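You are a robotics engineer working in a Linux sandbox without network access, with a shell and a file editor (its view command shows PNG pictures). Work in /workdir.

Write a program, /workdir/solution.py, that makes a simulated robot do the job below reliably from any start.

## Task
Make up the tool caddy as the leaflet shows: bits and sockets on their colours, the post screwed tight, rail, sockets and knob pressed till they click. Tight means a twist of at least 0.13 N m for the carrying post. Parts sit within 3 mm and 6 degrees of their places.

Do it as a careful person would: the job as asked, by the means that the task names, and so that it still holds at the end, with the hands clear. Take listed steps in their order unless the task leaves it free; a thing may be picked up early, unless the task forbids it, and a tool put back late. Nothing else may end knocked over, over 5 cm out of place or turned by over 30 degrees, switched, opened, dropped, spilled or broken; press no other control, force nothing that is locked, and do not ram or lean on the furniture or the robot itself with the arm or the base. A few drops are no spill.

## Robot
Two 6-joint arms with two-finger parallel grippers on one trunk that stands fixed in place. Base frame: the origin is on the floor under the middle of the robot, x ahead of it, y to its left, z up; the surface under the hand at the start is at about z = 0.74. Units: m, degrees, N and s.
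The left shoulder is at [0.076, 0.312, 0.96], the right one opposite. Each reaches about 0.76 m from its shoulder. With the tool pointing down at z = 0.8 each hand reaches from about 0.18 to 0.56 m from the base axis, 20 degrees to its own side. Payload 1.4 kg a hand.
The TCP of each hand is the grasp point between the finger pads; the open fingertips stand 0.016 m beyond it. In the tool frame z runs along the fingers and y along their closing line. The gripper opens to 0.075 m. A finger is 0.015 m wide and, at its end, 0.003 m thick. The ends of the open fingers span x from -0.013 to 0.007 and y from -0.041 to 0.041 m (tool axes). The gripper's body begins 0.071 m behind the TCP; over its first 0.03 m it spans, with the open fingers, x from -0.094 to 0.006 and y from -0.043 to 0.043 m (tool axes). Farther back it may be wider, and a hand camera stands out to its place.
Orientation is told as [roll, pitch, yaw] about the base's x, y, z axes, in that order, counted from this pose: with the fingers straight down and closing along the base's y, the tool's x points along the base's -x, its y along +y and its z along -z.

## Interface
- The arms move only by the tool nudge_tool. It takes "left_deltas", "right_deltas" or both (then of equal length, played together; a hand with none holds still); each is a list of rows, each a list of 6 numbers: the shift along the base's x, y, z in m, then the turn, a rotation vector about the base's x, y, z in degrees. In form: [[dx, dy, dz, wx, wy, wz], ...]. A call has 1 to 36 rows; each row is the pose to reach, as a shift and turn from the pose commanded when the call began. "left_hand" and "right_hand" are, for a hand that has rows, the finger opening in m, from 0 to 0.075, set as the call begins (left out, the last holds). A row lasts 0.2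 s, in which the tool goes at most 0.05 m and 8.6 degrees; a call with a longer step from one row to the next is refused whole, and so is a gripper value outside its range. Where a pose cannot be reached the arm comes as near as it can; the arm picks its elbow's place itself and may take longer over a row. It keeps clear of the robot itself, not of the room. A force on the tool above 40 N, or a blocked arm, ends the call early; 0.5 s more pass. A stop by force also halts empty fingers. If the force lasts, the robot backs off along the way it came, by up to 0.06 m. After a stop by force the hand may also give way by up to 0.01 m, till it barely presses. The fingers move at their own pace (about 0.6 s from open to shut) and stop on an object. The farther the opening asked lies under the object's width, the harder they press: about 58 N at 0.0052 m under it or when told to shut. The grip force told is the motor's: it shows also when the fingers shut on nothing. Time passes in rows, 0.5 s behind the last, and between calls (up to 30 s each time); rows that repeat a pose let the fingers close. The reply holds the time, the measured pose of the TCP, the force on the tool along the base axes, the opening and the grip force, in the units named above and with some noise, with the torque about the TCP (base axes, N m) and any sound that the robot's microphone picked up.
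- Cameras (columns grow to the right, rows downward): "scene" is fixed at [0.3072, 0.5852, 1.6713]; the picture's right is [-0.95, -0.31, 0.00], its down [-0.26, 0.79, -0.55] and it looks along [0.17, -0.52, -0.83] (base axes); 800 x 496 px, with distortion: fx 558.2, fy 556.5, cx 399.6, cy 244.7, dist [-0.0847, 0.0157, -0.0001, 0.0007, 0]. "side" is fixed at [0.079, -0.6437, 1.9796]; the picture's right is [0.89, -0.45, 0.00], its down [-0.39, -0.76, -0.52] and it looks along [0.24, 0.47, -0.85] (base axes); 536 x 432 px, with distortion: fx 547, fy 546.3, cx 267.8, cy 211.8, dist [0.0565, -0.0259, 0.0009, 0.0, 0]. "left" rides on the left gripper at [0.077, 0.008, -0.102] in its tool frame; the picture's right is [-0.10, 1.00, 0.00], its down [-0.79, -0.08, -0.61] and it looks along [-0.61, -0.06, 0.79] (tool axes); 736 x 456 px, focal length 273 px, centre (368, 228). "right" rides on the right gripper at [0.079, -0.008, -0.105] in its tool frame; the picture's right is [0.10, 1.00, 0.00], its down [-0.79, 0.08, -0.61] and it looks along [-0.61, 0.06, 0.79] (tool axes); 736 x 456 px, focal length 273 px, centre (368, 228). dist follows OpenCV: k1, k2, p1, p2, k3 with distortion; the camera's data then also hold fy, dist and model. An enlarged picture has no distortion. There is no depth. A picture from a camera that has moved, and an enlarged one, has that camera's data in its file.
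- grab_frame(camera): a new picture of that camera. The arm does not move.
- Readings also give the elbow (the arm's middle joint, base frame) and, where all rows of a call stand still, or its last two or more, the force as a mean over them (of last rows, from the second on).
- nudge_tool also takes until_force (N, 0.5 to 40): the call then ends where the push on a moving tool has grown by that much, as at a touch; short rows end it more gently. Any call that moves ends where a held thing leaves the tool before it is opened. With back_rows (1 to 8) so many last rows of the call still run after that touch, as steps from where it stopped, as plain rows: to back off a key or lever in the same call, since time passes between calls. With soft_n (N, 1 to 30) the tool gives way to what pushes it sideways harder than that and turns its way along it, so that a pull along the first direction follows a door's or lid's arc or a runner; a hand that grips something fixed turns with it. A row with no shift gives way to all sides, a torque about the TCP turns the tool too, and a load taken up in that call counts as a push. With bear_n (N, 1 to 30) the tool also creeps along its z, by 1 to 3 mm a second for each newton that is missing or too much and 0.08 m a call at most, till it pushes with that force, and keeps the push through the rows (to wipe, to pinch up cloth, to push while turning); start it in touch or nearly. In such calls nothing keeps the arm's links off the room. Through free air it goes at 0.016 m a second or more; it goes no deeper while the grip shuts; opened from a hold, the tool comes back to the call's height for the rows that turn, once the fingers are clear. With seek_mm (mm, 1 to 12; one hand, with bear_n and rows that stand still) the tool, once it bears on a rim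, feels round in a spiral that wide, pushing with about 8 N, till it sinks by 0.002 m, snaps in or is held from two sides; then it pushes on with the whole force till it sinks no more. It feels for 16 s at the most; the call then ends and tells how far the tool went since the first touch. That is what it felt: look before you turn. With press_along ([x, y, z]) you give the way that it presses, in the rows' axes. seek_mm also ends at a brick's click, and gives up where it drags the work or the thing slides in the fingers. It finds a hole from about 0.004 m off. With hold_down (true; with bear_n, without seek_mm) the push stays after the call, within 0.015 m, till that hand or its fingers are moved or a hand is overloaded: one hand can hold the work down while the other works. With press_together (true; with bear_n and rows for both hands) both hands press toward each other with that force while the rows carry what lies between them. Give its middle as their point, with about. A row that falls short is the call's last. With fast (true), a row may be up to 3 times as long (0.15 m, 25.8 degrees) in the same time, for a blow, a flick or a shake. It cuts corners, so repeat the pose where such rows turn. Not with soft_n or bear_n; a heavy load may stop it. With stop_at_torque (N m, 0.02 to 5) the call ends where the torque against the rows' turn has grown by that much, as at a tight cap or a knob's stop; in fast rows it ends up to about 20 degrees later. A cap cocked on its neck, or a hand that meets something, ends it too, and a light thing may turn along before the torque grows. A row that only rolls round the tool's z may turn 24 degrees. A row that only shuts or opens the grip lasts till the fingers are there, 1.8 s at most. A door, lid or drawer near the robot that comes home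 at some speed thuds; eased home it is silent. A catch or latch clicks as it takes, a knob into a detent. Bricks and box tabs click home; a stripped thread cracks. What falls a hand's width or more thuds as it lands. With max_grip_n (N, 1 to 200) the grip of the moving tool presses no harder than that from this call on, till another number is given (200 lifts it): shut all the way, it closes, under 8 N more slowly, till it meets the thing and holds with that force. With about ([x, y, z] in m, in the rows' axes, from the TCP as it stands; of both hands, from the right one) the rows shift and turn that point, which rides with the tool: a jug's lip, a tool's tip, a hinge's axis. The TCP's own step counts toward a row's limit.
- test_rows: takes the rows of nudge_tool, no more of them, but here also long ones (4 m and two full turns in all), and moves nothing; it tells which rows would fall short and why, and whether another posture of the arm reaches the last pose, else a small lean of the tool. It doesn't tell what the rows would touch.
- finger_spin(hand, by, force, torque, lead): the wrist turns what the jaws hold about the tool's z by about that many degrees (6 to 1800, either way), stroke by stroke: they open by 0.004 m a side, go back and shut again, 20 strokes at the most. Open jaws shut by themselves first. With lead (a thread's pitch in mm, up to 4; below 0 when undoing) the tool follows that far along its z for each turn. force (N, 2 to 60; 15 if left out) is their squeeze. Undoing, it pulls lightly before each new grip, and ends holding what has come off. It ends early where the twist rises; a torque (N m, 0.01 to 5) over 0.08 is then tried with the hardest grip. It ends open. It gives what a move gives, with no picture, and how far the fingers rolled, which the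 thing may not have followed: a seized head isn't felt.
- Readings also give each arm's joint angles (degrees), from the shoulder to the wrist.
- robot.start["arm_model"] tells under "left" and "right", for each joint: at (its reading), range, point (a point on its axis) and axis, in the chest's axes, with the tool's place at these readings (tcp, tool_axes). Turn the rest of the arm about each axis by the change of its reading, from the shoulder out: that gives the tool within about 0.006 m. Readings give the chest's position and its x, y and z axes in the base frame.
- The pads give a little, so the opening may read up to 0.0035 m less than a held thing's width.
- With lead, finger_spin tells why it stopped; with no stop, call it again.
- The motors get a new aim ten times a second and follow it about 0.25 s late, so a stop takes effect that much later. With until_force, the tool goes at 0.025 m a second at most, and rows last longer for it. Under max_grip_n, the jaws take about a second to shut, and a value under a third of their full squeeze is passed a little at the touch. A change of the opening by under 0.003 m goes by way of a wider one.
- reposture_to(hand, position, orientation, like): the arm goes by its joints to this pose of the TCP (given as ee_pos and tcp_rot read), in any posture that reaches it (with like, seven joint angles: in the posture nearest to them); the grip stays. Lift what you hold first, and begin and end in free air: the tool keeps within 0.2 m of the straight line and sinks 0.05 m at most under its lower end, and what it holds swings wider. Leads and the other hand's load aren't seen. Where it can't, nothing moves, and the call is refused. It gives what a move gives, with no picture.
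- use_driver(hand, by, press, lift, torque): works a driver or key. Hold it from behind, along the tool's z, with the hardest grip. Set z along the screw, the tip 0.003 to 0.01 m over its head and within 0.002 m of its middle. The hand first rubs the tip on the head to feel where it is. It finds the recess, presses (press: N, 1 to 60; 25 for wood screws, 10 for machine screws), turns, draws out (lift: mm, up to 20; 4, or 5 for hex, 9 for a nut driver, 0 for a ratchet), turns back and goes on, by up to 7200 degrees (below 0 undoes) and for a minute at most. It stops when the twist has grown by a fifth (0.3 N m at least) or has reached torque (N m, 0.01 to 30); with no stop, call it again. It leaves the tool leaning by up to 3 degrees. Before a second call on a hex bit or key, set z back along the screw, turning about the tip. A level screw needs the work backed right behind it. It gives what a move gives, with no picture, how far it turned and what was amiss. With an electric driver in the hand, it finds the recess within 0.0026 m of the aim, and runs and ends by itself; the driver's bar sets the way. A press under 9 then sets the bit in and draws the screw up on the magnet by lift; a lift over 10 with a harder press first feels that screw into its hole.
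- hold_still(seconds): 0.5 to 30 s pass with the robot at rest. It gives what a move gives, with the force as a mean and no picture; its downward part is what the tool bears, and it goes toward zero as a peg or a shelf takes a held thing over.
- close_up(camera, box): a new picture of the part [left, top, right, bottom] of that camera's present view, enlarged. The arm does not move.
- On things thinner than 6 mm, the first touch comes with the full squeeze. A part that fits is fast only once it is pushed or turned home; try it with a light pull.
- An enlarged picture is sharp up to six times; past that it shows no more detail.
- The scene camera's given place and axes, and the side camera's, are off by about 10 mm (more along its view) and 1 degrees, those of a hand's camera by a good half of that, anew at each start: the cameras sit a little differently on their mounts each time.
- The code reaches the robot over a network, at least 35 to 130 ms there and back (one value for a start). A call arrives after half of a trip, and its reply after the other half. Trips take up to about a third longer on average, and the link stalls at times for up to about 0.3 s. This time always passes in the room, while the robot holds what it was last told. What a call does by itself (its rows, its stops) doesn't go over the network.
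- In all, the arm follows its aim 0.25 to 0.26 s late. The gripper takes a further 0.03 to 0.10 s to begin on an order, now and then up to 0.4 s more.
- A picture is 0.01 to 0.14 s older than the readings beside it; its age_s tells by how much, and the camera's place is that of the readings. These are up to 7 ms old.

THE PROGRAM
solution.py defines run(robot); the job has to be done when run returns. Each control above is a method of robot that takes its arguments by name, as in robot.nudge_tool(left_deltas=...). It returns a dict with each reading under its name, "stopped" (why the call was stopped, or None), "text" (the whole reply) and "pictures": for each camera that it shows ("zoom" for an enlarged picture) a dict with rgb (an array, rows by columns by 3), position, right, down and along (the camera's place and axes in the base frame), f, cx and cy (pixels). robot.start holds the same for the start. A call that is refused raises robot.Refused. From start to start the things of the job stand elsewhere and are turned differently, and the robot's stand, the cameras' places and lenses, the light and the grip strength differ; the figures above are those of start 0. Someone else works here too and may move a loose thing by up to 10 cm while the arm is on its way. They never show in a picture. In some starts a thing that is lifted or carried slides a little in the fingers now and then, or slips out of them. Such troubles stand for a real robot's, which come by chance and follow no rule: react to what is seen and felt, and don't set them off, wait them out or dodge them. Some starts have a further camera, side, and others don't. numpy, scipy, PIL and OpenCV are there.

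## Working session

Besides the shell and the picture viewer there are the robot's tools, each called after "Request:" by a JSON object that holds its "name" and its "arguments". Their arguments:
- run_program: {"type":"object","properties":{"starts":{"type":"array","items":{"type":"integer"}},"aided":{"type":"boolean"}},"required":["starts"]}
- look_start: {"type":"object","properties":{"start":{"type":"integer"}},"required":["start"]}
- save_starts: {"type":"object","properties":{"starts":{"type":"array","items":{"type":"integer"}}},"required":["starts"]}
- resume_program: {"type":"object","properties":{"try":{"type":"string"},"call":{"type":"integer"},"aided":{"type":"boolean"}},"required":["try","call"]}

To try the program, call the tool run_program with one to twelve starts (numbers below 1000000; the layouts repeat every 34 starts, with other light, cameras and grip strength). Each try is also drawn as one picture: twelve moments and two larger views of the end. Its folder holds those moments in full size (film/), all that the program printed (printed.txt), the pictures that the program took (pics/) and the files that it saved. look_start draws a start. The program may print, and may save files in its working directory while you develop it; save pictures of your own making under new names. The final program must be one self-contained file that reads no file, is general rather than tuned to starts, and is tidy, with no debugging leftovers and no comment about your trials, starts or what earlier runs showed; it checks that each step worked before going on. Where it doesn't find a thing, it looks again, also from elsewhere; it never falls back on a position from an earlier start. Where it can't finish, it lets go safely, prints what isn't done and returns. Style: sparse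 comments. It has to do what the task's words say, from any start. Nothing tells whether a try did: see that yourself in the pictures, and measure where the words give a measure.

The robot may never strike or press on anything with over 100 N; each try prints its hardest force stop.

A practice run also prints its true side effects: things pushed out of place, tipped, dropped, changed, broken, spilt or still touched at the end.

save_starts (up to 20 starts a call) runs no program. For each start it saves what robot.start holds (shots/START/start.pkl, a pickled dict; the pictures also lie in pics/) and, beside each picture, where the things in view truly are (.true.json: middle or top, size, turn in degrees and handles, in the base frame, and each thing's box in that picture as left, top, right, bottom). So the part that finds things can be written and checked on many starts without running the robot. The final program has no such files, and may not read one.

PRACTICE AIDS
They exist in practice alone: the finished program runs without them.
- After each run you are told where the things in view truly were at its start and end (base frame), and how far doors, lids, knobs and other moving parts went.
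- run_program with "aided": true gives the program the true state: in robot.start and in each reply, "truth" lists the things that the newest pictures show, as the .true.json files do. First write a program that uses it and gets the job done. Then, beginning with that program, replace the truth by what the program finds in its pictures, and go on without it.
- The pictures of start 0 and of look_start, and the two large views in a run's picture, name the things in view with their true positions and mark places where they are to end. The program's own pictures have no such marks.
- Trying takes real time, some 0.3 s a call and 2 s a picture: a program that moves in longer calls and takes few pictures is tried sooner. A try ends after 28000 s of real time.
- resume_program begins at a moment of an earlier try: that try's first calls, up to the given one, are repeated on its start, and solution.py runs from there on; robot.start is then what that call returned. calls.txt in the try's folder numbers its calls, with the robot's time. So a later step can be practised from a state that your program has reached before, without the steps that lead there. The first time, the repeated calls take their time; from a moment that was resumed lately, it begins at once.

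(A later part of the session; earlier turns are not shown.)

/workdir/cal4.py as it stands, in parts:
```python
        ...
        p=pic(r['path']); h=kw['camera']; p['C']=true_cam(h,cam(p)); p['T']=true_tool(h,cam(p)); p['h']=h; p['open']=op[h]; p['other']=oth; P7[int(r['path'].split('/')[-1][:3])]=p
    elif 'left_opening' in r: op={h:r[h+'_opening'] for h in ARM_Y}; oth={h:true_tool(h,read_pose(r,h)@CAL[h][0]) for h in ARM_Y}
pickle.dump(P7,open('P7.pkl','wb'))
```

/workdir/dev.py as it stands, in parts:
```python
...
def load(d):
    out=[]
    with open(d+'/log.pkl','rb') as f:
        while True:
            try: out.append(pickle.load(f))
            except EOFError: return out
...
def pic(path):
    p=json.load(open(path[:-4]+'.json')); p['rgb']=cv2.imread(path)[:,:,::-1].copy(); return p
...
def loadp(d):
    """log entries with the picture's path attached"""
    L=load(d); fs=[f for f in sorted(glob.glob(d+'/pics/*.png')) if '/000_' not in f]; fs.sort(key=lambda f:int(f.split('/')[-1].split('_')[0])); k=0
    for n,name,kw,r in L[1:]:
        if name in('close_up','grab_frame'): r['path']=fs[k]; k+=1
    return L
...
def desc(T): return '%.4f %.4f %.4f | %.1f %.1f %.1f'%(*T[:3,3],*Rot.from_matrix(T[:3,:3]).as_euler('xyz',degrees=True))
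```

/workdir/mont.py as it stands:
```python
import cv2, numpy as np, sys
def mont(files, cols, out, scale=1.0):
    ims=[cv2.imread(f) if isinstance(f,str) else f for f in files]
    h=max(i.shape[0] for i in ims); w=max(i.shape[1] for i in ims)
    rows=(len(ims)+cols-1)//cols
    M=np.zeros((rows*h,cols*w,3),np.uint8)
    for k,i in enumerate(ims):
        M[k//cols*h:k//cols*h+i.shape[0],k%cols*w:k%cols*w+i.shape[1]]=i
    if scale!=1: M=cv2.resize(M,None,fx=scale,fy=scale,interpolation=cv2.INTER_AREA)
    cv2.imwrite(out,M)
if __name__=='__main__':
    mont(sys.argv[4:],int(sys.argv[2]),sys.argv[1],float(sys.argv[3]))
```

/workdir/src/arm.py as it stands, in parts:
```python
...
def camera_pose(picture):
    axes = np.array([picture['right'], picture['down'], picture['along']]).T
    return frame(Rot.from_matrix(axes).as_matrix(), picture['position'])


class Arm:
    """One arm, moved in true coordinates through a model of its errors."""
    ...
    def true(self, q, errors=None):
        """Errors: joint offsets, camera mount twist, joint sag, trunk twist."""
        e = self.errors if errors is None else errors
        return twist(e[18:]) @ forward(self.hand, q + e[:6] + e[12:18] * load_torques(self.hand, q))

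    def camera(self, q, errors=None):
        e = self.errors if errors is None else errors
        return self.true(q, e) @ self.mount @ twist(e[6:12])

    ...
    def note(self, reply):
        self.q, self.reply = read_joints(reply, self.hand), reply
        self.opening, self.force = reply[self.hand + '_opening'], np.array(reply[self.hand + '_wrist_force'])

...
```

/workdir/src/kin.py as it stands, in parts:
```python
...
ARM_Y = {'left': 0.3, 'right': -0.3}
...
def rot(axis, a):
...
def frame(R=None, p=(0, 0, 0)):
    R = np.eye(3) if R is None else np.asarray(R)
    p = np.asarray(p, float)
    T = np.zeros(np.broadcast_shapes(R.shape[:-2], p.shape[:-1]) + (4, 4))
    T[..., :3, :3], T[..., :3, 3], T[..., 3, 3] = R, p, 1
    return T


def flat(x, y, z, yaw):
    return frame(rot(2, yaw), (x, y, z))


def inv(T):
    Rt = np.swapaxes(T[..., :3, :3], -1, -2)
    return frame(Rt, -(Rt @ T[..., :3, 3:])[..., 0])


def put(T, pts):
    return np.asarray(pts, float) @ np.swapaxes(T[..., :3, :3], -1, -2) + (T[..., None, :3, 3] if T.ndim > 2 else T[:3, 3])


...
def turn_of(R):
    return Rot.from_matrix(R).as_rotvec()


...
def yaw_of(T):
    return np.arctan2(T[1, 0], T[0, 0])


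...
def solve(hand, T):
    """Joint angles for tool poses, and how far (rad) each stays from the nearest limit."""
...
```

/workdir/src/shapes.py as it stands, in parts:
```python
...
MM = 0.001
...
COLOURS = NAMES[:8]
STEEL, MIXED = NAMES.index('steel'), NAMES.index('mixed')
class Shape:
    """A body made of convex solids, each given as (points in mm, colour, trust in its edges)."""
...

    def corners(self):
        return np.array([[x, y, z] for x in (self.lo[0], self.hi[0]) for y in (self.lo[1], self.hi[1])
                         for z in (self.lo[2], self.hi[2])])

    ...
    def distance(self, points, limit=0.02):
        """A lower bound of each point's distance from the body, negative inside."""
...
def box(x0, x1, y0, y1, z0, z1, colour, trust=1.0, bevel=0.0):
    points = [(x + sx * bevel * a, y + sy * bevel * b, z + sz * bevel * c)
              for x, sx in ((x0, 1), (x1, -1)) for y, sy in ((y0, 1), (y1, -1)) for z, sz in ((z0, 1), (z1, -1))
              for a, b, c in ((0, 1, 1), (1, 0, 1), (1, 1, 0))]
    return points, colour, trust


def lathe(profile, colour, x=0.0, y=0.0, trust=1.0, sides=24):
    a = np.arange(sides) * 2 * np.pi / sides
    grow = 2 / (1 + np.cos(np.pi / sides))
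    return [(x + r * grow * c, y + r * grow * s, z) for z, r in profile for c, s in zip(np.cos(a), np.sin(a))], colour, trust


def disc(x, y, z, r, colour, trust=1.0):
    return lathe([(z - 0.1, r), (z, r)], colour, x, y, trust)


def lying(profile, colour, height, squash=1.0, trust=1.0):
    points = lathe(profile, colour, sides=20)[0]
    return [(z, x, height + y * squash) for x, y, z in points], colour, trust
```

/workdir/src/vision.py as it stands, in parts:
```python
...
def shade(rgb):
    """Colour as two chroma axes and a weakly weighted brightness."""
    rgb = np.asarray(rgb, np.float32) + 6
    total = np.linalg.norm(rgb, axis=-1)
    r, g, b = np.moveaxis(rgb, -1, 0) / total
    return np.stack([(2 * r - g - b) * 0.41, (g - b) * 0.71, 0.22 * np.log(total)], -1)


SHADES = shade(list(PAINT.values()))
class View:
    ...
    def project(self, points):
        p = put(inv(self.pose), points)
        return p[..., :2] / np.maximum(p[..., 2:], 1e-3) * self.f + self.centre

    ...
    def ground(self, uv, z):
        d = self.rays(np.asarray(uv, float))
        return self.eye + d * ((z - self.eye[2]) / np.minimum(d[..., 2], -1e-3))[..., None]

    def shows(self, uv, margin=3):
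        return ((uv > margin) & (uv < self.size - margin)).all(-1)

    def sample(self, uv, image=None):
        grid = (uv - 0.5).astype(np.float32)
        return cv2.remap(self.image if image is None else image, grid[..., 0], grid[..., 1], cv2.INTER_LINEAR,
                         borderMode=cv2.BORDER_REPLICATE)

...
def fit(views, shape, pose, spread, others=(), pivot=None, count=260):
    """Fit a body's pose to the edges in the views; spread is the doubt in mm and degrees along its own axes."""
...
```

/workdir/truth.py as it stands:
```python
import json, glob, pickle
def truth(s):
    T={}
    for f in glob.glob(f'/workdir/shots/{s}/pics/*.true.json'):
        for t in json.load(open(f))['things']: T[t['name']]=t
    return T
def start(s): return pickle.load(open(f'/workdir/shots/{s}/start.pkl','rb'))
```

Request:
{"name": "run_program", "arguments": {"starts": [1,2,3,13,18,30], "aided": true}}

```text
start 1: the program ran to its end; ended at 57 s after 56 calls; force stops 0; side effects: none; picture: runs/010_start1/film.png
truly, at the start (base frame, m): caddy base middle [0.474, -0.08, 0.757], turned 92.0 degrees; bit holder middle [0.706, 0.271, 0.75], turned -84.0 degrees; red ringed bit middle [0.433, 0.16, 0.769], turned -90.0 degrees; orange ringed bit middle [0.478, 0.196, 0.769], turned -90.0 degrees; yellow ringed bit middle [0.433, 0.268, 0.769], turned -90.0 degrees; green ringed bit middle [0.478, 0.232, 0.769], turned -90.0 degrees; blue ringed bit middle [0.478, 0.16, 0.769], turned -90.0 degrees; purple ringed bit middle [0.433, 0.232, 0.769], turned -90.0 degrees; white ringed bit middle [0.478, 0.268, 0.769], turned -90.0 degrees; black ringed bit middle [0.433, 0.196, 0.769], turned -90.0 degrees; pocket level middle [0.668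, -0.013, 0.751], turned 162.0 degrees; bit driver middle [0.393, -0.396, 0.757], turned 85.0 degrees; socket rail middle [0.518, -0.269, 0.753], turned 0.0 degrees; red ringed socket middle [0.613, -0.114, 0.754], turned -127.0 degrees; orange ringed socket middle [0.603, -0.076, 0.754], turned 82.0 degrees; yellow ringed socket middle [0.672, -0.18, 0.754], turned -86.0 degrees
truly, at the end (base frame, m): caddy base middle [0.474, -0.08, 0.757], turned 92.0 degrees; bit holder middle [0.706, 0.271, 0.75], turned -84.0 degrees; red ringed bit middle [0.433, 0.16, 0.769], turned -90.0 degrees; orange ringed bit middle [0.478, 0.196, 0.769], turned -90.0 degrees; yellow ringed bit middle [0.433, 0.268, 0.769], turned -90.0 degrees; green ringed bit middle [0.478, 0.232, 0.769], turned -90.0 degrees; blue ringed bit middle [0.478, 0.16, 0.769], turned -90.0 degrees; purple ringed bit middle [0.433, 0.232, 0.769], turned -90.0 degrees; white ringed bit middle [0.478, 0.268, 0.769], turned -90.0 degrees; black ringed bit middle [0.433, 0.196, 0.769], turned -90.0 degrees; pocket level middle [0.668, -0.013, 0.751], turned 162.0 degrees; bit driver middle [0.393, -0.396, 0.757], turned 85.0 degrees; socket rail middle [0.518, -0.269, 0.753], turned 0.0 degrees; red ringed socket middle [0.613, -0.114, 0.754], turned -127.0 degrees; orange ringed socket middle [0.603, -0.076, 0.754], turned 82.0 degrees; yellow ringed socket middle [0.672, -0.18, 0.754], turned -86.0 degrees
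61
84

start 2: the program ran to its end; ended at 54 s after 56 calls; force stops 0; side effects: none; picture: runs/010_start2/film.png
truly, at the start (base frame, m): caddy base middle [0.514, -0.115, 0.757], turned -91.0 degrees; bit holder middle [0.526, 0.169, 0.754], turned -101.0 degrees; red ringed bit middle [0.433, 0.11, 0.769], turned -90.0 degrees; orange ringed bit middle [0.478, 0.146, 0.769], turned -90.0 degrees; yellow ringed bit middle [0.433, 0.218, 0.769], turned -90.0 degrees; green ringed bit middle [0.478, 0.182, 0.769], turned -90.0 degrees; blue ringed bit middle [0.478, 0.11, 0.769], turned -90.0 degrees; purple ringed bit middle [0.433, 0.182, 0.769], turned -90.0 degrees; white ringed bit middle [0.478, 0.218, 0.769], turned -90.0 degrees; black ringed bit middle [0.433, 0.146, 0.769], turned -90.0 degrees; pocket level middle [0.682, 0.077, 0.751], turned 112.0 degrees; bit driver middle [0.398, -0.478, 0.757], turned 104.0 degrees; socket rail middle [0.335, -0.281, 0.749], turned 69.0 degrees; red ringed socket middle [0.685, -0.087, 0.754], turned -127.0 degrees; orange ringed socket middle [0.367, -0.087, 0.754], turned 79.0 degrees; yellow ringed socket middle [0.73, -0.363, 0.754], turned 114.0 degrees
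truly, at the end (base frame, m): caddy base middle [0.514, -0.115, 0.757], turned -91.0 degrees; bit holder middle [0.526, 0.169, 0.754], turned -101.0 degrees; red ringed bit middle [0.433, 0.11, 0.769], turned -90.0 degrees; orange ringed bit middle [0.478, 0.146, 0.769], turned -90.0 degrees; yellow ringed bit middle [0.433, 0.218, 0.769], turned -90.0 degrees; green ringed bit middle [0.478, 0.182, 0.769], turned -90.0 degrees; blue ringed bit middle [0.478, 0.11, 0.769], turned -90.0 degrees; purple ringed bit middle [0.433, 0.182, 0.769], turned -90.0 degrees; white ringed bit middle [0.478, 0.218, 0.769], turned -90.0 degrees; black ringed bit middle [0.433, 0.146, 0.769], turned -90.0 degrees; pocket level middle [0.682, 0.077, 0.751], turned 112.0 degrees; bit driver middle [0.398, -0.478, 0.757], turned 104.0 degrees; socket rail middle [0.335, -0.281, 0.749], turned 69.0 degrees; red ringed socket middle [0.685, -0.087, 0.754], turned -127.0 degrees; orange ringed socket middle [0.367, -0.087, 0.754], turned 79.0 degrees; yellow ringed socket middle [0.73, -0.363, 0.754], turned 114.0 degrees
81
141

start 3: the program ran to its end; ended at 56 s after 56 calls; force stops 0; side effects: none; picture: runs/010_start3/film.png
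truly, at the start (base frame, m): caddy base middle [0.505, -0.041, 0.757], turned 176.0 degrees; bit holder middle [0.62, 0.201, 0.754], turned -90.0 degrees; red ringed bit middle [0.505, 0.158, 0.769], turned -90.0 degrees; orange ringed bit middle [0.55, 0.194, 0.769], turned -90.0 degrees; yellow ringed bit middle [0.505, 0.266, 0.769], turned -90.0 degrees; green ringed bit middle [0.55, 0.23, 0.769], turned -90.0 degrees; blue ringed bit middle [0.55, 0.158, 0.769], turned -90.0 degrees; purple ringed bit middle [0.505, 0.23, 0.769], turned -90.0 degrees; white ringed bit middle [0.55, 0.266, 0.769], turned -90.0 degrees; black ringed bit middle [0.505, 0.194, 0.769], turned -90.0 degrees; pocket level middle [0.538, 0.379, 0.751], turned -40.0 degrees; bit driver middle [0.395, -0.482, 0.753], turned 177.0 degrees; socket rail middle [0.705, -0.136, 0.749], turned 103.0 degrees; red ringed socket middle [0.573, -0.248, 0.758], turned 143.0 degrees; orange ringed socket middle [0.522, -0.518, 0.754], turned 90.0 degrees; yellow ringed socket middle [0.346, -0.217, 0.754], turned -45.0 degrees
truly, at the end (base frame, m): caddy base middle [0.505, -0.041, 0.757], turned 176.0 degrees; bit holder middle [0.62, 0.201, 0.754], turned -90.0 degrees; red ringed bit middle [0.505, 0.158, 0.769], turned -90.0 degrees; orange ringed bit middle [0.55, 0.194, 0.769], turned -90.0 degrees; yellow ringed bit middle [0.505, 0.266, 0.769], turned -90.0 degrees; green ringed bit middle [0.55, 0.23, 0.769], turned -90.0 degrees; blue ringed bit middle [0.55, 0.158, 0.769], turned -90.0 degrees; purple ringed bit middle [0.505, 0.23, 0.769], turned -90.0 degrees; white ringed bit middle [0.55, 0.266, 0.769], turned -90.0 degrees; black ringed bit middle [0.505, 0.194, 0.769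], turned -90.0 degrees; pocket level middle [0.538, 0.379, 0.751], turned -40.0 degrees; bit driver middle [0.395, -0.482, 0.753], turned 177.0 degrees; socket rail middle [0.705, -0.136, 0.749], turned 103.0 degrees; red ringed socket middle [0.573, -0.248, 0.758], turned 143.0 degrees; orange ringed socket middle [0.522, -0.518, 0.754], turned 90.0 degrees; yellow ringed socket middle [0.346, -0.217, 0.754], turned -45.0 degrees
112
92

start 13: the program ran to its end; ended at 51 s after 56 calls; force stops 0; side effects: none; picture: runs/010_start13/film.png
truly, at the start (base frame, m): caddy base middle [0.581, -0.121, 0.757], turned 82.0 degrees; bit holder middle [0.617, 0.178, 0.754], turned -90.0 degrees; red ringed bit middle [0.502, 0.135, 0.769], turned -90.0 degrees; orange ringed bit middle [0.547, 0.171, 0.769], turned -90.0 degrees; yellow ringed bit middle [0.502, 0.243, 0.769], turned -90.0 degrees; green ringed bit middle [0.547, 0.207, 0.769], turned -90.0 degrees; blue ringed bit middle [0.547, 0.135, 0.769], turned -90.0 degrees; purple ringed bit middle [0.502, 0.207, 0.769], turned -90.0 degrees; white ringed bit middle [0.547, 0.243, 0.769], turned -90.0 degrees; black ringed bit middle [0.502, 0.171, 0.769], turned -90.0 degrees; pocket level middle [0.668, 0.256, 0.755], turned -92.0 degrees; bit driver middle [0.649, -0.596, 0.753], turned -116.0 degrees; socket rail middle [0.568, -0.319, 0.753], turned 0.0 degrees; red ringed socket middle [0.442, -0.228, 0.754], turned -172.0 degrees; orange ringed socket middle [0.685, -0.359, 0.758], turned 67.0 degrees; yellow ringed socket middle [0.665, -0.468, 0.758], turned -21.0 degrees
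truly, at the end (base frame, m): caddy base middle [0.581, -0.121, 0.757], turned 82.0 degrees; bit holder middle [0.617, 0.178, 0.754], turned -90.0 degrees; red ringed bit middle [0.502, 0.135, 0.769], turned -90.0 degrees; orange ringed bit middle [0.547, 0.171, 0.769], turned -90.0 degrees; yellow ringed bit middle [0.502, 0.243, 0.769], turned -90.0 degrees; green ringed bit middle [0.547, 0.207, 0.769], turned -90.0 degrees; blue ringed bit middle [0.547, 0.135, 0.769], turned -90.0 degrees; purple ringed bit middle [0.502, 0.207, 0.769], turned -90.0 degrees; white ringed bit middle [0.547, 0.243, 0.769], turned -90.0 degrees; black ringed bit middle [0.502, 0.171, 0.769], turned -90.0 degrees; pocket level middle [0.668, 0.256, 0.755], turned -92.0 degrees; bit driver middle [0.649, -0.596, 0.753], turned -116.0 degrees; socket rail middle [0.568, -0.319, 0.753], turned 0.0 degrees; red ringed socket middle [0.442, -0.228, 0.754], turned -172.0 degrees; orange ringed socket middle [0.685, -0.359, 0.758], turned 67.0 degrees; yellow ringed socket middle [0.665, -0.468, 0.758], turned -21.0 degrees
14
45

start 18: the program ran to its end; ended at 51 s after 56 calls; force stops 0; side effects: none; picture: runs/010_start18/film.png
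truly, at the start (base frame, m): caddy base middle [0.568, -0.022, 0.757], turned -90.0 degrees; bit holder middle [0.598, 0.253, 0.754], turned -90.0 degrees; red ringed bit middle [0.483, 0.21, 0.769], turned -90.0 degrees; orange ringed bit middle [0.528, 0.246, 0.769], turned -90.0 degrees; yellow ringed bit middle [0.483, 0.318, 0.769], turned -90.0 degrees; green ringed bit middle [0.528, 0.282, 0.769], turned -90.0 degrees; blue ringed bit middle [0.528, 0.21, 0.769], turned -90.0 degrees; purple ringed bit middle [0.483, 0.282, 0.769], turned -90.0 degrees; white ringed bit middle [0.528, 0.318, 0.769], turned -90.0 degrees; black ringed bit middle [0.483, 0.246, 0.769], turned -90.0 degrees; pocket level middle [0.791, 0.281, 0.751], turned 142.0 degrees; bit driver middle [0.568, -0.371, 0.757], turned -90.0 degrees; socket rail middle [0.568, -0.219, 0.753], turned 0.0 degrees; red ringed socket middle [0.393, 0.036, 0.754], turned -45.0 degrees; orange ringed socket middle [0.373, -0.033, 0.754], turned -120.0 degrees; yellow ringed socket middle [0.576, -0.277, 0.758], turned 154.0 degrees
truly, at the end (base frame, m): caddy base middle [0.568, -0.022, 0.757], turned -90.0 degrees; bit holder middle [0.598, 0.253, 0.754], turned -90.0 degrees; red ringed bit middle [0.483, 0.21, 0.769], turned -90.0 degrees; orange ringed bit middle [0.528, 0.246, 0.769], turned -90.0 degrees; yellow ringed bit middle [0.483, 0.318, 0.769], turned -90.0 degrees; green ringed bit middle [0.528, 0.282, 0.769], turned -90.0 degrees; blue ringed bit middle [0.528, 0.21, 0.769], turned -90.0 degrees; purple ringed bit middle [0.483, 0.282, 0.769], turned -90.0 degrees; white ringed bit middle [0.528, 0.318, 0.769], turned -90.0 degrees; black ringed bit middle [0.483, 0.246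, 0.769], turned -90.0 degrees; pocket level middle [0.791, 0.281, 0.751], turned 142.0 degrees; bit driver middle [0.568, -0.371, 0.757], turned -90.0 degrees; socket rail middle [0.568, -0.219, 0.753], turned 0.0 degrees; red ringed socket middle [0.393, 0.036, 0.754], turned -45.0 degrees; orange ringed socket middle [0.373, -0.033, 0.754], turned -120.0 degrees; yellow ringed socket middle [0.576, -0.277, 0.758], turned 154.0 degrees
95
73

start 30: the program ran to its end; ended at 52 s after 56 calls; force stops 0; side effects: none; picture: runs/010_start30/film.png
truly, at the start (base frame, m): caddy base middle [0.511, -0.118, 0.757], turned -92.0 degrees; bit holder middle [0.569, 0.166, 0.754], turned -131.0 degrees; red ringed bit middle [0.433, 0.11, 0.769], turned -90.0 degrees; orange ringed bit middle [0.478, 0.146, 0.769], turned -90.0 degrees; yellow ringed bit middle [0.433, 0.218, 0.769], turned -90.0 degrees; green ringed bit middle [0.478, 0.182, 0.769], turned -90.0 degrees; blue ringed bit middle [0.478, 0.11, 0.769], turned -90.0 degrees; purple ringed bit middle [0.433, 0.182, 0.769], turned -90.0 degrees; white ringed bit middle [0.478, 0.218, 0.769], turned -90.0 degrees; black ringed bit middle [0.433, 0.146, 0.769], turned -90.0 degrees; pocket level middle [0.547, 0.34, 0.751], turned 118.0 degrees; bit driver middle [0.518, -0.471, 0.757], turned -90.0 degrees; socket rail middle [0.358, -0.438, 0.749], turned 93.0 degrees; red ringed socket middle [0.654, -0.185, 0.754], turned -164.0 degrees; orange ringed socket middle [0.419, -0.293, 0.758], turned -148.0 degrees; yellow ringed socket middle [0.752, -0.353, 0.754], turned -134.0 degrees
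truly, at the end (base frame, m): caddy base middle [0.511, -0.118, 0.757], turned -92.0 degrees; bit holder middle [0.569, 0.166, 0.754], turned -131.0 degrees; red ringed bit middle [0.433, 0.11, 0.769], turned -90.0 degrees; orange ringed bit middle [0.478, 0.146, 0.769], turned -90.0 degrees; yellow ringed bit middle [0.433, 0.218, 0.769], turned -90.0 degrees; green ringed bit middle [0.478, 0.182, 0.769], turned -90.0 degrees; blue ringed bit middle [0.478, 0.11, 0.769], turned -90.0 degrees; purple ringed bit middle [0.433, 0.182, 0.769], turned -90.0 degrees; white ringed bit middle [0.478, 0.218, 0.769], turned -90.0 degrees; black ringed bit middle [0.433, 0.146, 0.769], turned -90.0 degrees; pocket level middle [0.547, 0.34, 0.751], turned 118.0 degrees; bit driver middle [0.518, -0.471, 0.757], turned -90.0 degrees; socket rail middle [0.358, -0.438, 0.749], turned 93.0 degrees; red ringed socket middle [0.654, -0.185, 0.754], turned -164.0 degrees; orange ringed socket middle [0.419, -0.293, 0.758], turned -148.0 degrees; yellow ringed socket middle [0.752, -0.353, 0.754], turned -134.0 degrees
83
137
```

```bash
cd /workdir; ls -la --time-style=full-iso runs/010*/log.pkl
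```

```text
-rw-r--r-- 1 agent agent 207554 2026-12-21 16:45:02.195906664 +0000 runs/010_start1/log.pkl
-rw-r--r-- 1 agent agent 207159 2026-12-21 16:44:55.963906365 +0000 runs/010_start13/log.pkl
-rw-r--r-- 1 agent agent 206785 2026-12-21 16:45:27.555907877 +0000 runs/010_start18/log.pkl
-rw-r--r-- 1 agent agent 207375 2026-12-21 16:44:59.667906543 +0000 runs/010_start2/log.pkl
-rw-r--r-- 1 agent agent 206911 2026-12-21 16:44:55.231906330 +0000 runs/010_start3/log.pkl
-rw-r--r-- 1 agent agent 207310 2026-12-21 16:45:32.187908099 +0000 runs/010_start30/log.pkl
```

```bash
cd /workdir; f=($(ls runs/010_start13/pics/*zoom.png)); python3 mont.py v/a.png 3 0.68 ${f[@]:0:6} ${f[@]:13:6} ${f[@]:6:3}
```

```text
(no output)
```

View /workdir/v/a.png

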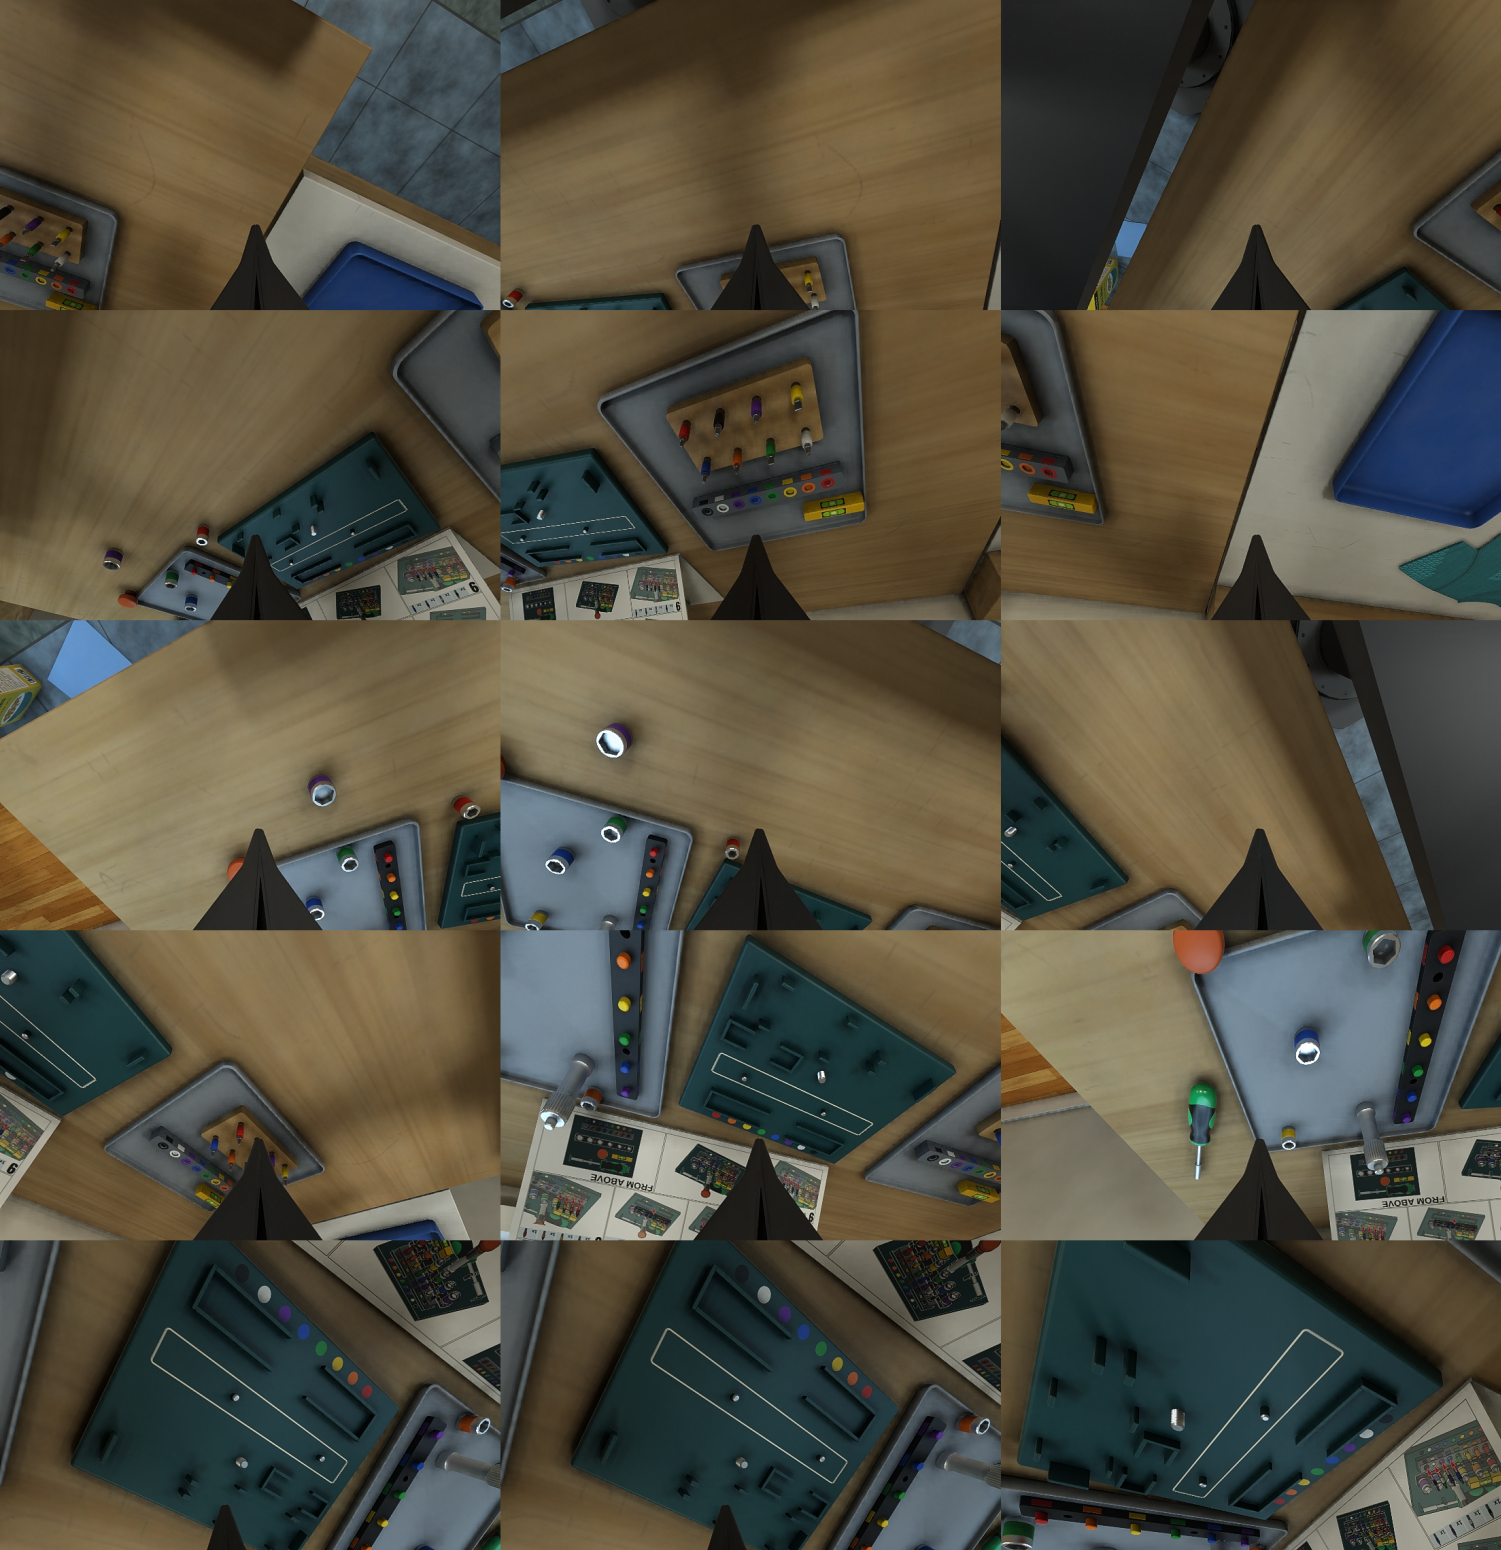

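```bash
cd /workdir && cat > src/parts.py <<'EOF'
import numpy as np
from shapes import *

DECK = 16.0
SOCKET_R = dict(zip(COLOURS, (8.5, 9.0, 9.6, 10.9, 12.0, 13.0)))
SOCKET_X = dict(zip(COLOURS, np.arange(-2.5, 3) * 36.4))
BIT_X = dict(zip(COLOURS, np.arange(-3.5, 4) * 22.0))
RAIL_Y, HOLDER_Y, POST_Y, DRIVER_Y, LEVEL_X = -14.0, -62.0, 28.0, 70.0, -72.0
PIN_X = (-72.8, 36.4)


def pocket(x, y, half_x, half_y, gap):
    walls = []
    for s in (-1, 1):
        walls.append(box(*sorted((x + s * half_x, x + s * (half_x + 2.5))), y - half_y, y + half_y, DECK, DECK + 7, 'teal', 0))
        for t in (-1, 1):
            walls.append(box(*sorted((x + s * gap, x + s * (half_x + 2.5))), *sorted((y + t * half_y, y + t * (half_y + 2.5))),
                             DECK, DECK + 7, 'teal', 0))
    return walls


def base_solids():
    solids = [box(-125, 125, -98, 98, 0, DECK, 'teal', 0.3, 1.3)]
    solids += [disc(x, -87, DECK + 0.1, 5.5, colour) for colour, x in BIT_X.items()]
    solids += [box(-104, 104, y - 0.6, y + 0.6, DECK, DECK + 0.1, 'white') for y in (RAIL_Y - 13, RAIL_Y + 13)]
    solids += [box(x - 0.6, x + 0.6, RAIL_Y - 11, RAIL_Y + 11, DECK, DECK + 0.1, 'white') for x in (-106, 106)]
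    solids += pocket(0, HOLDER_Y, 96, 13, 20) + pocket(LEVEL_X, POST_Y, 38.3, 8.8, 14)
    solids += [lathe([(DECK, r), (DECK + h, r)], 'steel', x, y, 0, 8) for x, y, r, h in
               ((0, POST_Y, 4, 12), (PIN_X[0], RAIL_Y, 3, 8), (PIN_X[1], RAIL_Y, 3, 8))]
    for s in (-1, 1):
        solids.append(box(*sorted((s * 104.5, s * 107.5)), DRIVER_Y - 12, DRIVER_Y + 12, DECK, DECK + 17, 'teal', 0))
        solids += [box(x - 5, x + 5, *sorted((DRIVER_Y + s * w, DRIVER_Y + s * (w + 2.5))), DECK, DECK + h, 'teal', 0)
                   for x, w, h in ((-83, 19, 12.5), (-13, 19, 12.5), (35, 5.5, 17))]
    return solids


def rail_solids():
    solids = [box(-105, 105, -12, 12, 0, 10, 'black', 0.7, 0.5)]
    solids += [lathe([(10, 4.4), (17.9, 4.4), (19, 3.3)], colour, x, sides=16) for colour, x in SOCKET_X.items()]
    return solids


def holder_solids():
    solids = [box(-95, 95, -12, 12, 0, 20, 'grey', 0.5, 0.4)]
    for colour, x in BIT_X.items():
        solids += [disc(x, 0, 20.1, 7.75, colour), disc(x, 0, 20.2, 5, 'mixed', 0)]
    return solids


def level_solids():
    return [box(-37.5, 37.5, -8, 8, 0, 22, 'amber', 1, 0.9), box(-15, 15, -5.5, 5.5, 22, 22.1, 'black'),
            box(-13, 13, -4, 4, 22, 22.2, 'lime', 0), box(-15, 15, -8.1, 8.1, 6, 16, 'mixed', 0)]


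def driver_solids():
    squash = 27 / 35
    return [lying([(-102.5, 4), (-100, 10), (-95, 14), (-88, 16)], 'mint', 13.5, squash),
            lying([(-88, 16), (-78, 17.2), (-60, 17.5), (-45, 17), (-30, 14.5)], 'mixed', 13.5, squash),
            lying([(-30, 14.5), (-20, 13.8), (-6, 14.6)], 'black', 13.5, squash),
            lying([(-6, 15), (0, 15)], 'mint', 13.5, squash),
            lying([(0, 3.2), (62, 3.2)], 'steel', 13.5), lying([(62, 5), (102.5, 5)], 'steel', 13.5)]


def post_solids():
    return [lathe([(0, 11), (13, 11), (18, 9)], 'steel', trust=0.6), lathe([(18, 9), (60, 9)], 'steel'),
            lathe([(60, 9), (62, 11.3), (89, 11.3), (90, 10.3)], 'steel'), lathe([(90, 4.5), (99, 4.5), (100, 3.5)], 'steel')]


def knob_solids():
    return [lathe([(0, 12), (10, 12)], 'brick', trust=0.6),
            lathe([(10, 17.5), (11.5, 19), (20.3, 19), (22, 17.75), (25.5, 10)], 'brick', sides=32)]


def socket_solids(colour):
    r = SOCKET_R[colour]
    return [lathe([(0, r), (6, r)], 'steel', trust=0.4), lathe([(6, r + 0.1), (20, r + 0.1)], colour),
            lathe([(20, r), (27, r), (28, r - 0.8)], 'steel', trust=0.7)]


def bit_solids(colour):
    return [lathe([(0, 3.4), (18, 3.4)], 'steel', trust=0.5, sides=12),
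            lathe([(18, 4), (19, 4.65), (35, 4.65), (36, 4)], colour, sides=16),
            lathe([(36, 3), (41, 3), (50, 1.5)], 'steel', trust=0, sides=8)]


def block_solids():
    return [box(-70.5, 70.5, -37.5, 37.5, 0, 13, 'wood', 1, 0.5)]


def tray_solids():
    solids = [box(-126, 126, -116, 116, 0, 4, 'tray', 0)]
    for s in (-1, 1):
        solids += [box(*sorted((s * 123, s * 128.5)), -114, 114, 0, 13, 'tray'), box(-124, 124, *sorted((s * 112.5, s * 118)), 0, 13, 'tray')]
    return solids


def finger_solids(side):
    sections = [(16, -5, 3), (0, -20, 5), (-14, -35, 7.5), (-50, -88, 22), (-60, -90, 22)]
    return [([(x, side * y, z) for z, back, thick in pair for x in (back, 5) for y in (0, thick)], 'dark', 0)
            for pair in zip(sections, sections[1:])]


def palm_solids():
    return [box(-94, 6, -45, 45, -101, -60, 'dark', 0), box(-85, 0, -40, 40, -200, -101, 'dark', 0)]
EOF
python3 - <<'EOF'
s=open('/workdir/src/shapes.py').read()
s=s.replace('''    def corners(self):''','''        self.solids = [np.asarray(s[0], float) * MM for s in solids]
        self.skin = None

    def patches(self, most=14):
        """Points on the surface with their normals and colours, a few of each colour."""
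        if self.skin is None:
            rng, found = np.random.default_rng(0), []
            for i, points in enumerate(self.solids):
                hull = ConvexHull(points)
                corners = points[hull.simplices]
                area = np.linalg.norm(np.cross(corners[:, 1] - corners[:, 0], corners[:, 2] - corners[:, 0]), axis=1)
                k = rng.choice(len(area), int(np.clip(area.sum() * 1e5, 12, 400)), p=area / area.sum())
                spots, normals = (rng.dirichlet((1, 1, 1), len(k))[:, :, None] * corners[k]).sum(1), hull.equations[k, :3]
                bare = self.distance(spots + 0.05 * MM * normals) > 0
                bare &= np.ptp(points, axis=0).min() > MM or normals[:, 2] > 0.9
                bare &= np.sort(np.ptp(points, axis=0))[1] > 3 * MM and self.colour[i] != MIXED
                found.append(np.c_[spots, normals, np.full(len(k), self.colour[i])][bare])
            found = rng.permutation(np.concatenate(found))
            tones = np.unique(found[:, 6])
            found = np.concatenate([found[found[:, 6] == c][:max(most, 80 // len(tones))] for c in tones])
            self.skin = found[:, :3], found[:, 3:6], found[:, 6].astype(int)
        return self.skin

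    def corners(self):''').replace("/ 2\n\n        self.solids","/ 2\n        self.solids")
open('/workdir/src/shapes.py','w').write(s)
EOF
cat > off.py <<'EOF'
from dev import *
from vision import *
from parts import *
from arm import *
from truth import truth
d=np.radians
FING=[Shape(finger_solids(s)) for s in (1,-1)]; PALM=Shape(palm_solids())
def own(tool,op): return [(FING[0],tool@frame(None,(0,op/2,0))),(FING[1],tool@frame(None,(0,-op/2,0))),(PALM,tool)]
class Fake: pass
def getrun(dr):
    L=loadp(dr); r=Fake(); r.start=L[0][3]; A={h:Arm(r,h) for h in ARM_Y}; V=[]
    for n,name,kw,rep in L[1:]:
        if 'path' in rep and kw['camera'] in A:
            a=A[kw['camera']]; p=pic(rep['path']); p.update(list(rep['pictures'].values())[0]); q=solve(a.hand,camera_pose(p)@inv(a.mount))[0]
            v=View(p,a.camera(q),a.hand,a.true(q),own(a.true(q),a.opening)); v.q=q; v.arm=a; v.op=a.opening; v.n=n; V.append(v)
        elif 'left_opening' in rep:
            for a in A.values(): a.note(rep)
    return A,V
def repose(V):
    for v in V: v.pose=v.arm.camera(v.q); v.tool=v.arm.true(v.q); v.own=own(v.tool,v.op)
def tpose(t,dy=0): return flat(*t['centre'][:2],t['foot_top_z'][0],d(t['yaw']+dy))
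EOF
cat > t1.py <<'EOF'
from off import *
import time
BASE=Shape(base_solids())
def spots(view):
    tone=shade(view.image); out=[]
    for c in (0,2,3,4,5):
        m=(np.linalg.norm((tone-SHADES[c])*[1,1,.5],axis=-1)<.17).astype(np.uint8)
        n,_,st,ce=cv2.connectedComponentsWithStats(m)
        out+=[(c,ce[i]+.5) for i in range(1,n) if 10<st[i,4]<6000]
    return out
def colour_score(view,S,poses):
    P,N,C=S.patches(); W=put(poses,P); n=N@np.swapaxes(poses[:,:3,:3],1,2); to=view.eye-W
    vis=((n*to).sum(-1)>.2*np.linalg.norm(to,axis=-1)); uv=view.project(W); vis&=view.shows(uv)
    t=shade(view.sample(uv)); m=np.exp(-.5*(((t-SHADES[C])*[1,1,.5])**2).sum(-1)/.11**2)
    return (m*vis).sum(1)/(vis.sum(1)+10)
out={}
for s in (1,2,3,13,18,30):
    A,V=getrun(f'runs/010_start{s}'); B=tpose(truth(s)['caddy base']); rec=[]; t0=time.time()
    for i,v in enumerate(V):
        H=[]
        for c,uv in spots(v):
            for dz in np.arange(-2,3)*.012:
                g=v.ground(uv,.756+dz)
                if np.linalg.norm(g-put(B,[BIT_X[COLOURS[c]]*MM,-.087,.016]))>.08: continue
                H.append(frame(rot(2,yaw_of(B)+d(np.arange(-9,10,3))),g)@frame(None,(-BIT_X[COLOURS[c]]*MM,.087,-.016)))
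        if not H: continue
        H=np.concatenate(H); sc=colour_score(v,BASE,H); k=sc.argmax()
        if sc[k]<.4: continue
        f=fit([v],BASE,H[k],[2,2,6,3.5,3,1.5],pivot=(0,-.087,.016)); f=fit([v],BASE,f.pose,[1,1,2,1,1,.5],pivot=(0,-.05,.016))
        rec.append(dict(h=v.hand,q=v.q,cam=inv(f.pose)@v.pose,W=f.weight,sup=f.support,n=f.count,i=i,sc=sc[k]))
    print(s,'%.1fs'%(time.time()-t0),' '.join('%d:%.2f/%.2f/%d'%(r['i'],r['sc'],r['sup'],r['n']) for r in rec)); out[s]=(rec,{h:A[h].mount for h in A})
pickle.dump(out,open('obs.pkl','wb'))
EOF
OMP_NUM_THREADS=1 python3 t1.py
```

```text
1 11.7s 2:0.44/0.66/292 6:0.52/0.93/401 7:0.59/0.76/393 8:0.47/0.95/442 9:0.63/0.87/410 10:0.45/0.89/460 15:0.60/0.71/370 16:0.65/0.85/420 17:0.66/0.81/447 20:0.41/0.71/462 21:0.49/0.93/442 22:0.75/0.94/431 23:0.69/0.82/426 24:0.67/0.93/397 25:0.73/0.74/415
2 12.9s 3:0.54/0.83/372 6:0.73/0.97/423 7:0.49/0.95/406 8:0.77/0.95/403 9:0.51/0.92/398 10:0.65/0.75/406 11:0.62/0.92/380 12:0.68/0.75/411 14:0.71/0.77/301 15:0.74/0.88/376 16:0.48/0.68/404 17:0.71/0.98/462 19:0.54/0.93/389 20:0.68/0.94/402 21:0.74/0.95/428 22:0.79/0.97/446 23:0.76/0.96/435 24:0.74/0.97/447 25:0.73/0.90/406
3 14.1s 1:0.52/0.78/357 2:0.62/0.82/330 3:0.57/0.90/418 4:0.59/0.85/405 6:0.59/0.92/434 7:0.55/0.92/408 8:0.65/0.95/414 9:0.62/0.75/424 10:0.68/0.96/463 11:0.64/0.96/425 12:0.55/0.87/417 14:0.56/0.68/297 15:0.70/0.75/392 16:0.73/0.87/432 17:0.59/0.77/424 19:0.69/0.86/376 20:0.77/0.91/392 21:0.76/0.89/413 22:0.69/0.92/427 23:0.63/0.87/428 24:0.61/0.93/452
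13 9.0s 6:0.49/0.96/401 7:0.49/0.96/400 12:0.40/0.75/401 17:0.57/0.86/375 20:0.43/0.95/452 21:0.61/0.87/424 22:0.70/0.93/432 23:0.70/0.91/449 24:0.71/0.94/449 25:0.72/0.96/424
18 13.0s 2:0.43/0.68/367 3:0.56/0.61/416 4:0.42/0.69/390 6:0.73/0.95/446 7:0.59/0.92/407 8:0.76/0.70/400 9:0.49/0.73/400 10:0.56/0.74/384 11:0.54/0.88/401 12:0.71/0.84/407 14:0.70/0.87/245 15:0.72/0.75/398 16:0.73/0.82/404 17:0.70/0.80/387 19:0.65/0.89/401 20:0.70/0.92/410 21:0.72/0.89/384 22:0.75/0.93/412 23:0.67/0.89/386 24:0.65/0.90/405 25:0.64/0.90/405
30 12.8s 3:0.52/0.73/352 6:0.76/0.97/452 7:0.76/0.97/452 8:0.71/0.90/379 9:0.48/0.86/379 10:0.63/0.67/373 11:0.67/0.64/406 12:0.72/0.86/423 14:0.75/0.78/297 15:0.73/0.82/380 16:0.55/0.75/402 17:0.72/0.93/427 19:0.54/0.91/380 20:0.68/0.87/406 21:0.72/0.91/412 22:0.78/0.96/420 23:0.74/0.94/411 24:0.77/0.96/446 25:0.76/0.80/397
```

```bash
cd /workdir && cat > t2.py <<'EOF'
from off import *
from scipy.optimize import least_squares
obs=pickle.load(open('obs.pkl','rb'))
def mk(h,m):
    a=Arm.__new__(Arm); a.hand=h; a.mount=m; a.errors=np.zeros(24); return a
PR=np.r_[d([1,1,1,2.5,2.5,2.5]),.005,.005,.012,d([.5]*3),d([.01,.05,.05,.7,1.2,.01]),.005,.005,.005,d([.6]*3)]
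def resid(a,R,e,B):
    q=np.array([r['q'] for r in R]); C=np.array([r['cam'] for r in R]); E=inv(B)@a.camera(q,e)@inv(C)@frame(None,(0,-.03,.016))
    return np.c_[E[:,:3,3]-(0,-.03,.016),turn_of(E[:,:3,:3])]
def cal(A,rec,B,PR,mean=0):
    def f(x):
        Bx=B@flat(x[48],x[49],0,x[50]); out=[]
        for i,h in enumerate(A):
            e=x[24*i:24*i+24]; out+=[(resid(A[h],[r for r in rec if r['h']==h],e,Bx)/np.r_[[.0006]*3,[d(.15)]*3]).ravel(),(e-mean)/PR]
        return np.concatenate(out)
    x=least_squares(f,np.zeros(51),x_scale=np.r_[PR,PR,.01,.01,.01],loss='soft_l1',max_nfev=25).x
    return {h:x[24*i:24*i+24] for i,h in enumerate(A)},B@flat(x[48],x[49],0,x[50])
if __name__=='__main__':
  res={}
  for s,(rec,M) in obs.items():
    A={h:mk(h,M[h]) for h in M}; B=tpose(truth(s)['caddy base']); rec=[r for r in rec if r['sup']>.6]
    E,B2=cal(A,rec,B,PR); res[s]=(E,B2)
    print(s,desc(inv(B)@B2))
    for h in A:
        e=E[h]; r=resid(A[h],[r for r in rec if r['h']==h],e,B2)
        print('  ',h[0],np.degrees(e[:6]).round(1),(e[6:9]*1e3).round(),np.degrees(e[9:12]).round(1),np.degrees(e[13:17]).round(2),(e[18:21]*1e3).round(),np.degrees(e[21:]).round(1),'rms',(r[:,:3].std(0)*1e3).round(1),np.degrees(r[:,3:].std(0)).round(2),len(r))
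  pickle.dump(res,open('cal10.pkl','wb'))
EOF
OMP_NUM_THREADS=1 python3 t2.py | sed 's/  */ /g'
```

```text
1 -0.0201 0.0011 0.0000 | 0.0 0.0 -0.4
 l [-0.2 -0.3 0.7 -0.4 -0.1 1.2] [ 0. -5. 8.] [-0.8 -0.3 -0.3] [-0.06 0.02 -0.2 0.6 ] [ 1. 11. -2.] [ 1.6 -0.1 -0.1] rms [0.8 3. 8.9] [1.6 0.34 0.24] 6
 r [ 0.6 -1.4 0.7 0.2 -1.9 2.4] [ 0. -4. -5.] [-0.6 0.9 0.3] [0.06 0.02 0.66 1.96] [ -1. -11. 2.] [0.4 0.2 0.1] rms [2.5 4.7 5.1] [2.13 0.55 0.5 ] 9
2 0.0038 -0.0024 0.0000 | 0.0 0.0 -0.8
 l [ 0.2 0. 1.4 -4.3 -0.3 -0.1] [-3. 6. -3.] [-0.1 0.3 0.3] [ 0.03 0.01 1.18 -0.1 ] [-0. 2. 4.] [ 0.4 -0.8 0.1] rms [0.6 1.9 2.9] [0.52 0.27 0.53] 8
 r [-0.4 -0.1 -0.1 -1.8 0.7 3.4] [ 2. 0. 16.] [-0.3 -0.1 -0.2] [ 0.06 -0. 0.68 1.6 ] [ 0. -2. -2.] [-0.2 -0.7 -0.1] rms [2.8 6.5 9.7] [1.85 3.01 1.99] 11
3 0.0204 0.0006 0.0000 | 0.0 0.0 -0.3
 l [-0.2 1.2 -0.6 0.6 0.1 4.6] [ 1. -3. 3.] [0.1 0.2 0. ] [-0. -0. 0.4 1.38] [-2. 4. -1.] [-0.1 -1.1 0.1] rms [2. 1.5 2.5] [0.66 0.18 0.25] 11
 r [-0.8 -1.1 0.8 0.4 2.4 1. ] [-4. -5. 0.] [0.4 0. 0. ] [ 0.08 0.01 -0.01 0.8 ] [ 2. -4. -11.] [-0.5 -1.3 -0.1] rms [1. 1.4 1.6] [0.52 0.26 0.3 ] 10
13 0.0009 0.0132 0.0000 | 0.0 0.0 -0.2
 l [ 0.1 0.7 0.5 1.4 -2.7 -0.7] [ -7. -4. -14.] [-0.7 0.8 1.5] [ 0.03 0.01 0.04 -0.1 ] [-0. 1. -2.] [ 0.1 -0.1 0.1] rms [0.6 0.7 5.9] [0.04 0.05 1.3 ] 3
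 r [-0.3 -0.2 -0.2 1.3 0.9 1.8] [-2. -0. 7.] [-0.8 -0.5 -0.4] [0.02 0.01 0.4 0.85] [ 0. -1. -6.] [-0.2 -0.5 -0.1] rms [1.1 1.7 3.3] [0.8 0.37 0.28] 7
18 -0.0058 -0.0254 0.0000 | 0.0 0.0 0.4
 l [ 0.7 -1.4 2.4 0.2 0.3 -2.5] [0. 6. 3.] [-0.2 0.1 0.2] [ 0.09 0.02 0.84 -0.8 ] [ 4. -5. -7.] [-0.1 -1.3 -0.1] rms [1. 2.8 2.8] [0.74 0.45 0.54] 10
 r [ 0.8 0.4 0.5 0.5 -0.9 -0.9] [ 1. -1. 10.] [-0.5 0.2 0.2] [ 0. -0. 0.61 1.49] [-4. 5. -5.] [ 0.2 -1. 0.1] rms [0.7 0.5 0.5] [0.31 0.13 0.14] 11
30 -0.0044 -0.0144 0.0000 | 0.0 0.0 0.8
 l [ 0.4 -0.6 -2.3 6.1 -0.6 0.8] [-3. -2. -5.] [-0.7 0. 0. ] [ 0.01 -0.02 -0.6 2.55] [ 3. 10. -21.] [ 0.7 -0.4 0. ] rms [1.5 3.1 3.6] [0.64 0.39 0.95] 8
 r [ 1.1 0.1 -0.5 -1.5 1.2 3.2] [ 2. -7. -2.] [-0.9 0. -0.1] [ 0.06 -0. 0.55 1.55] [ -3. -10. -5.] [-0.4 -0.9 -0. ] rms [1.1 2.1 3.4] [1.51 0.45 0.32] 11
```

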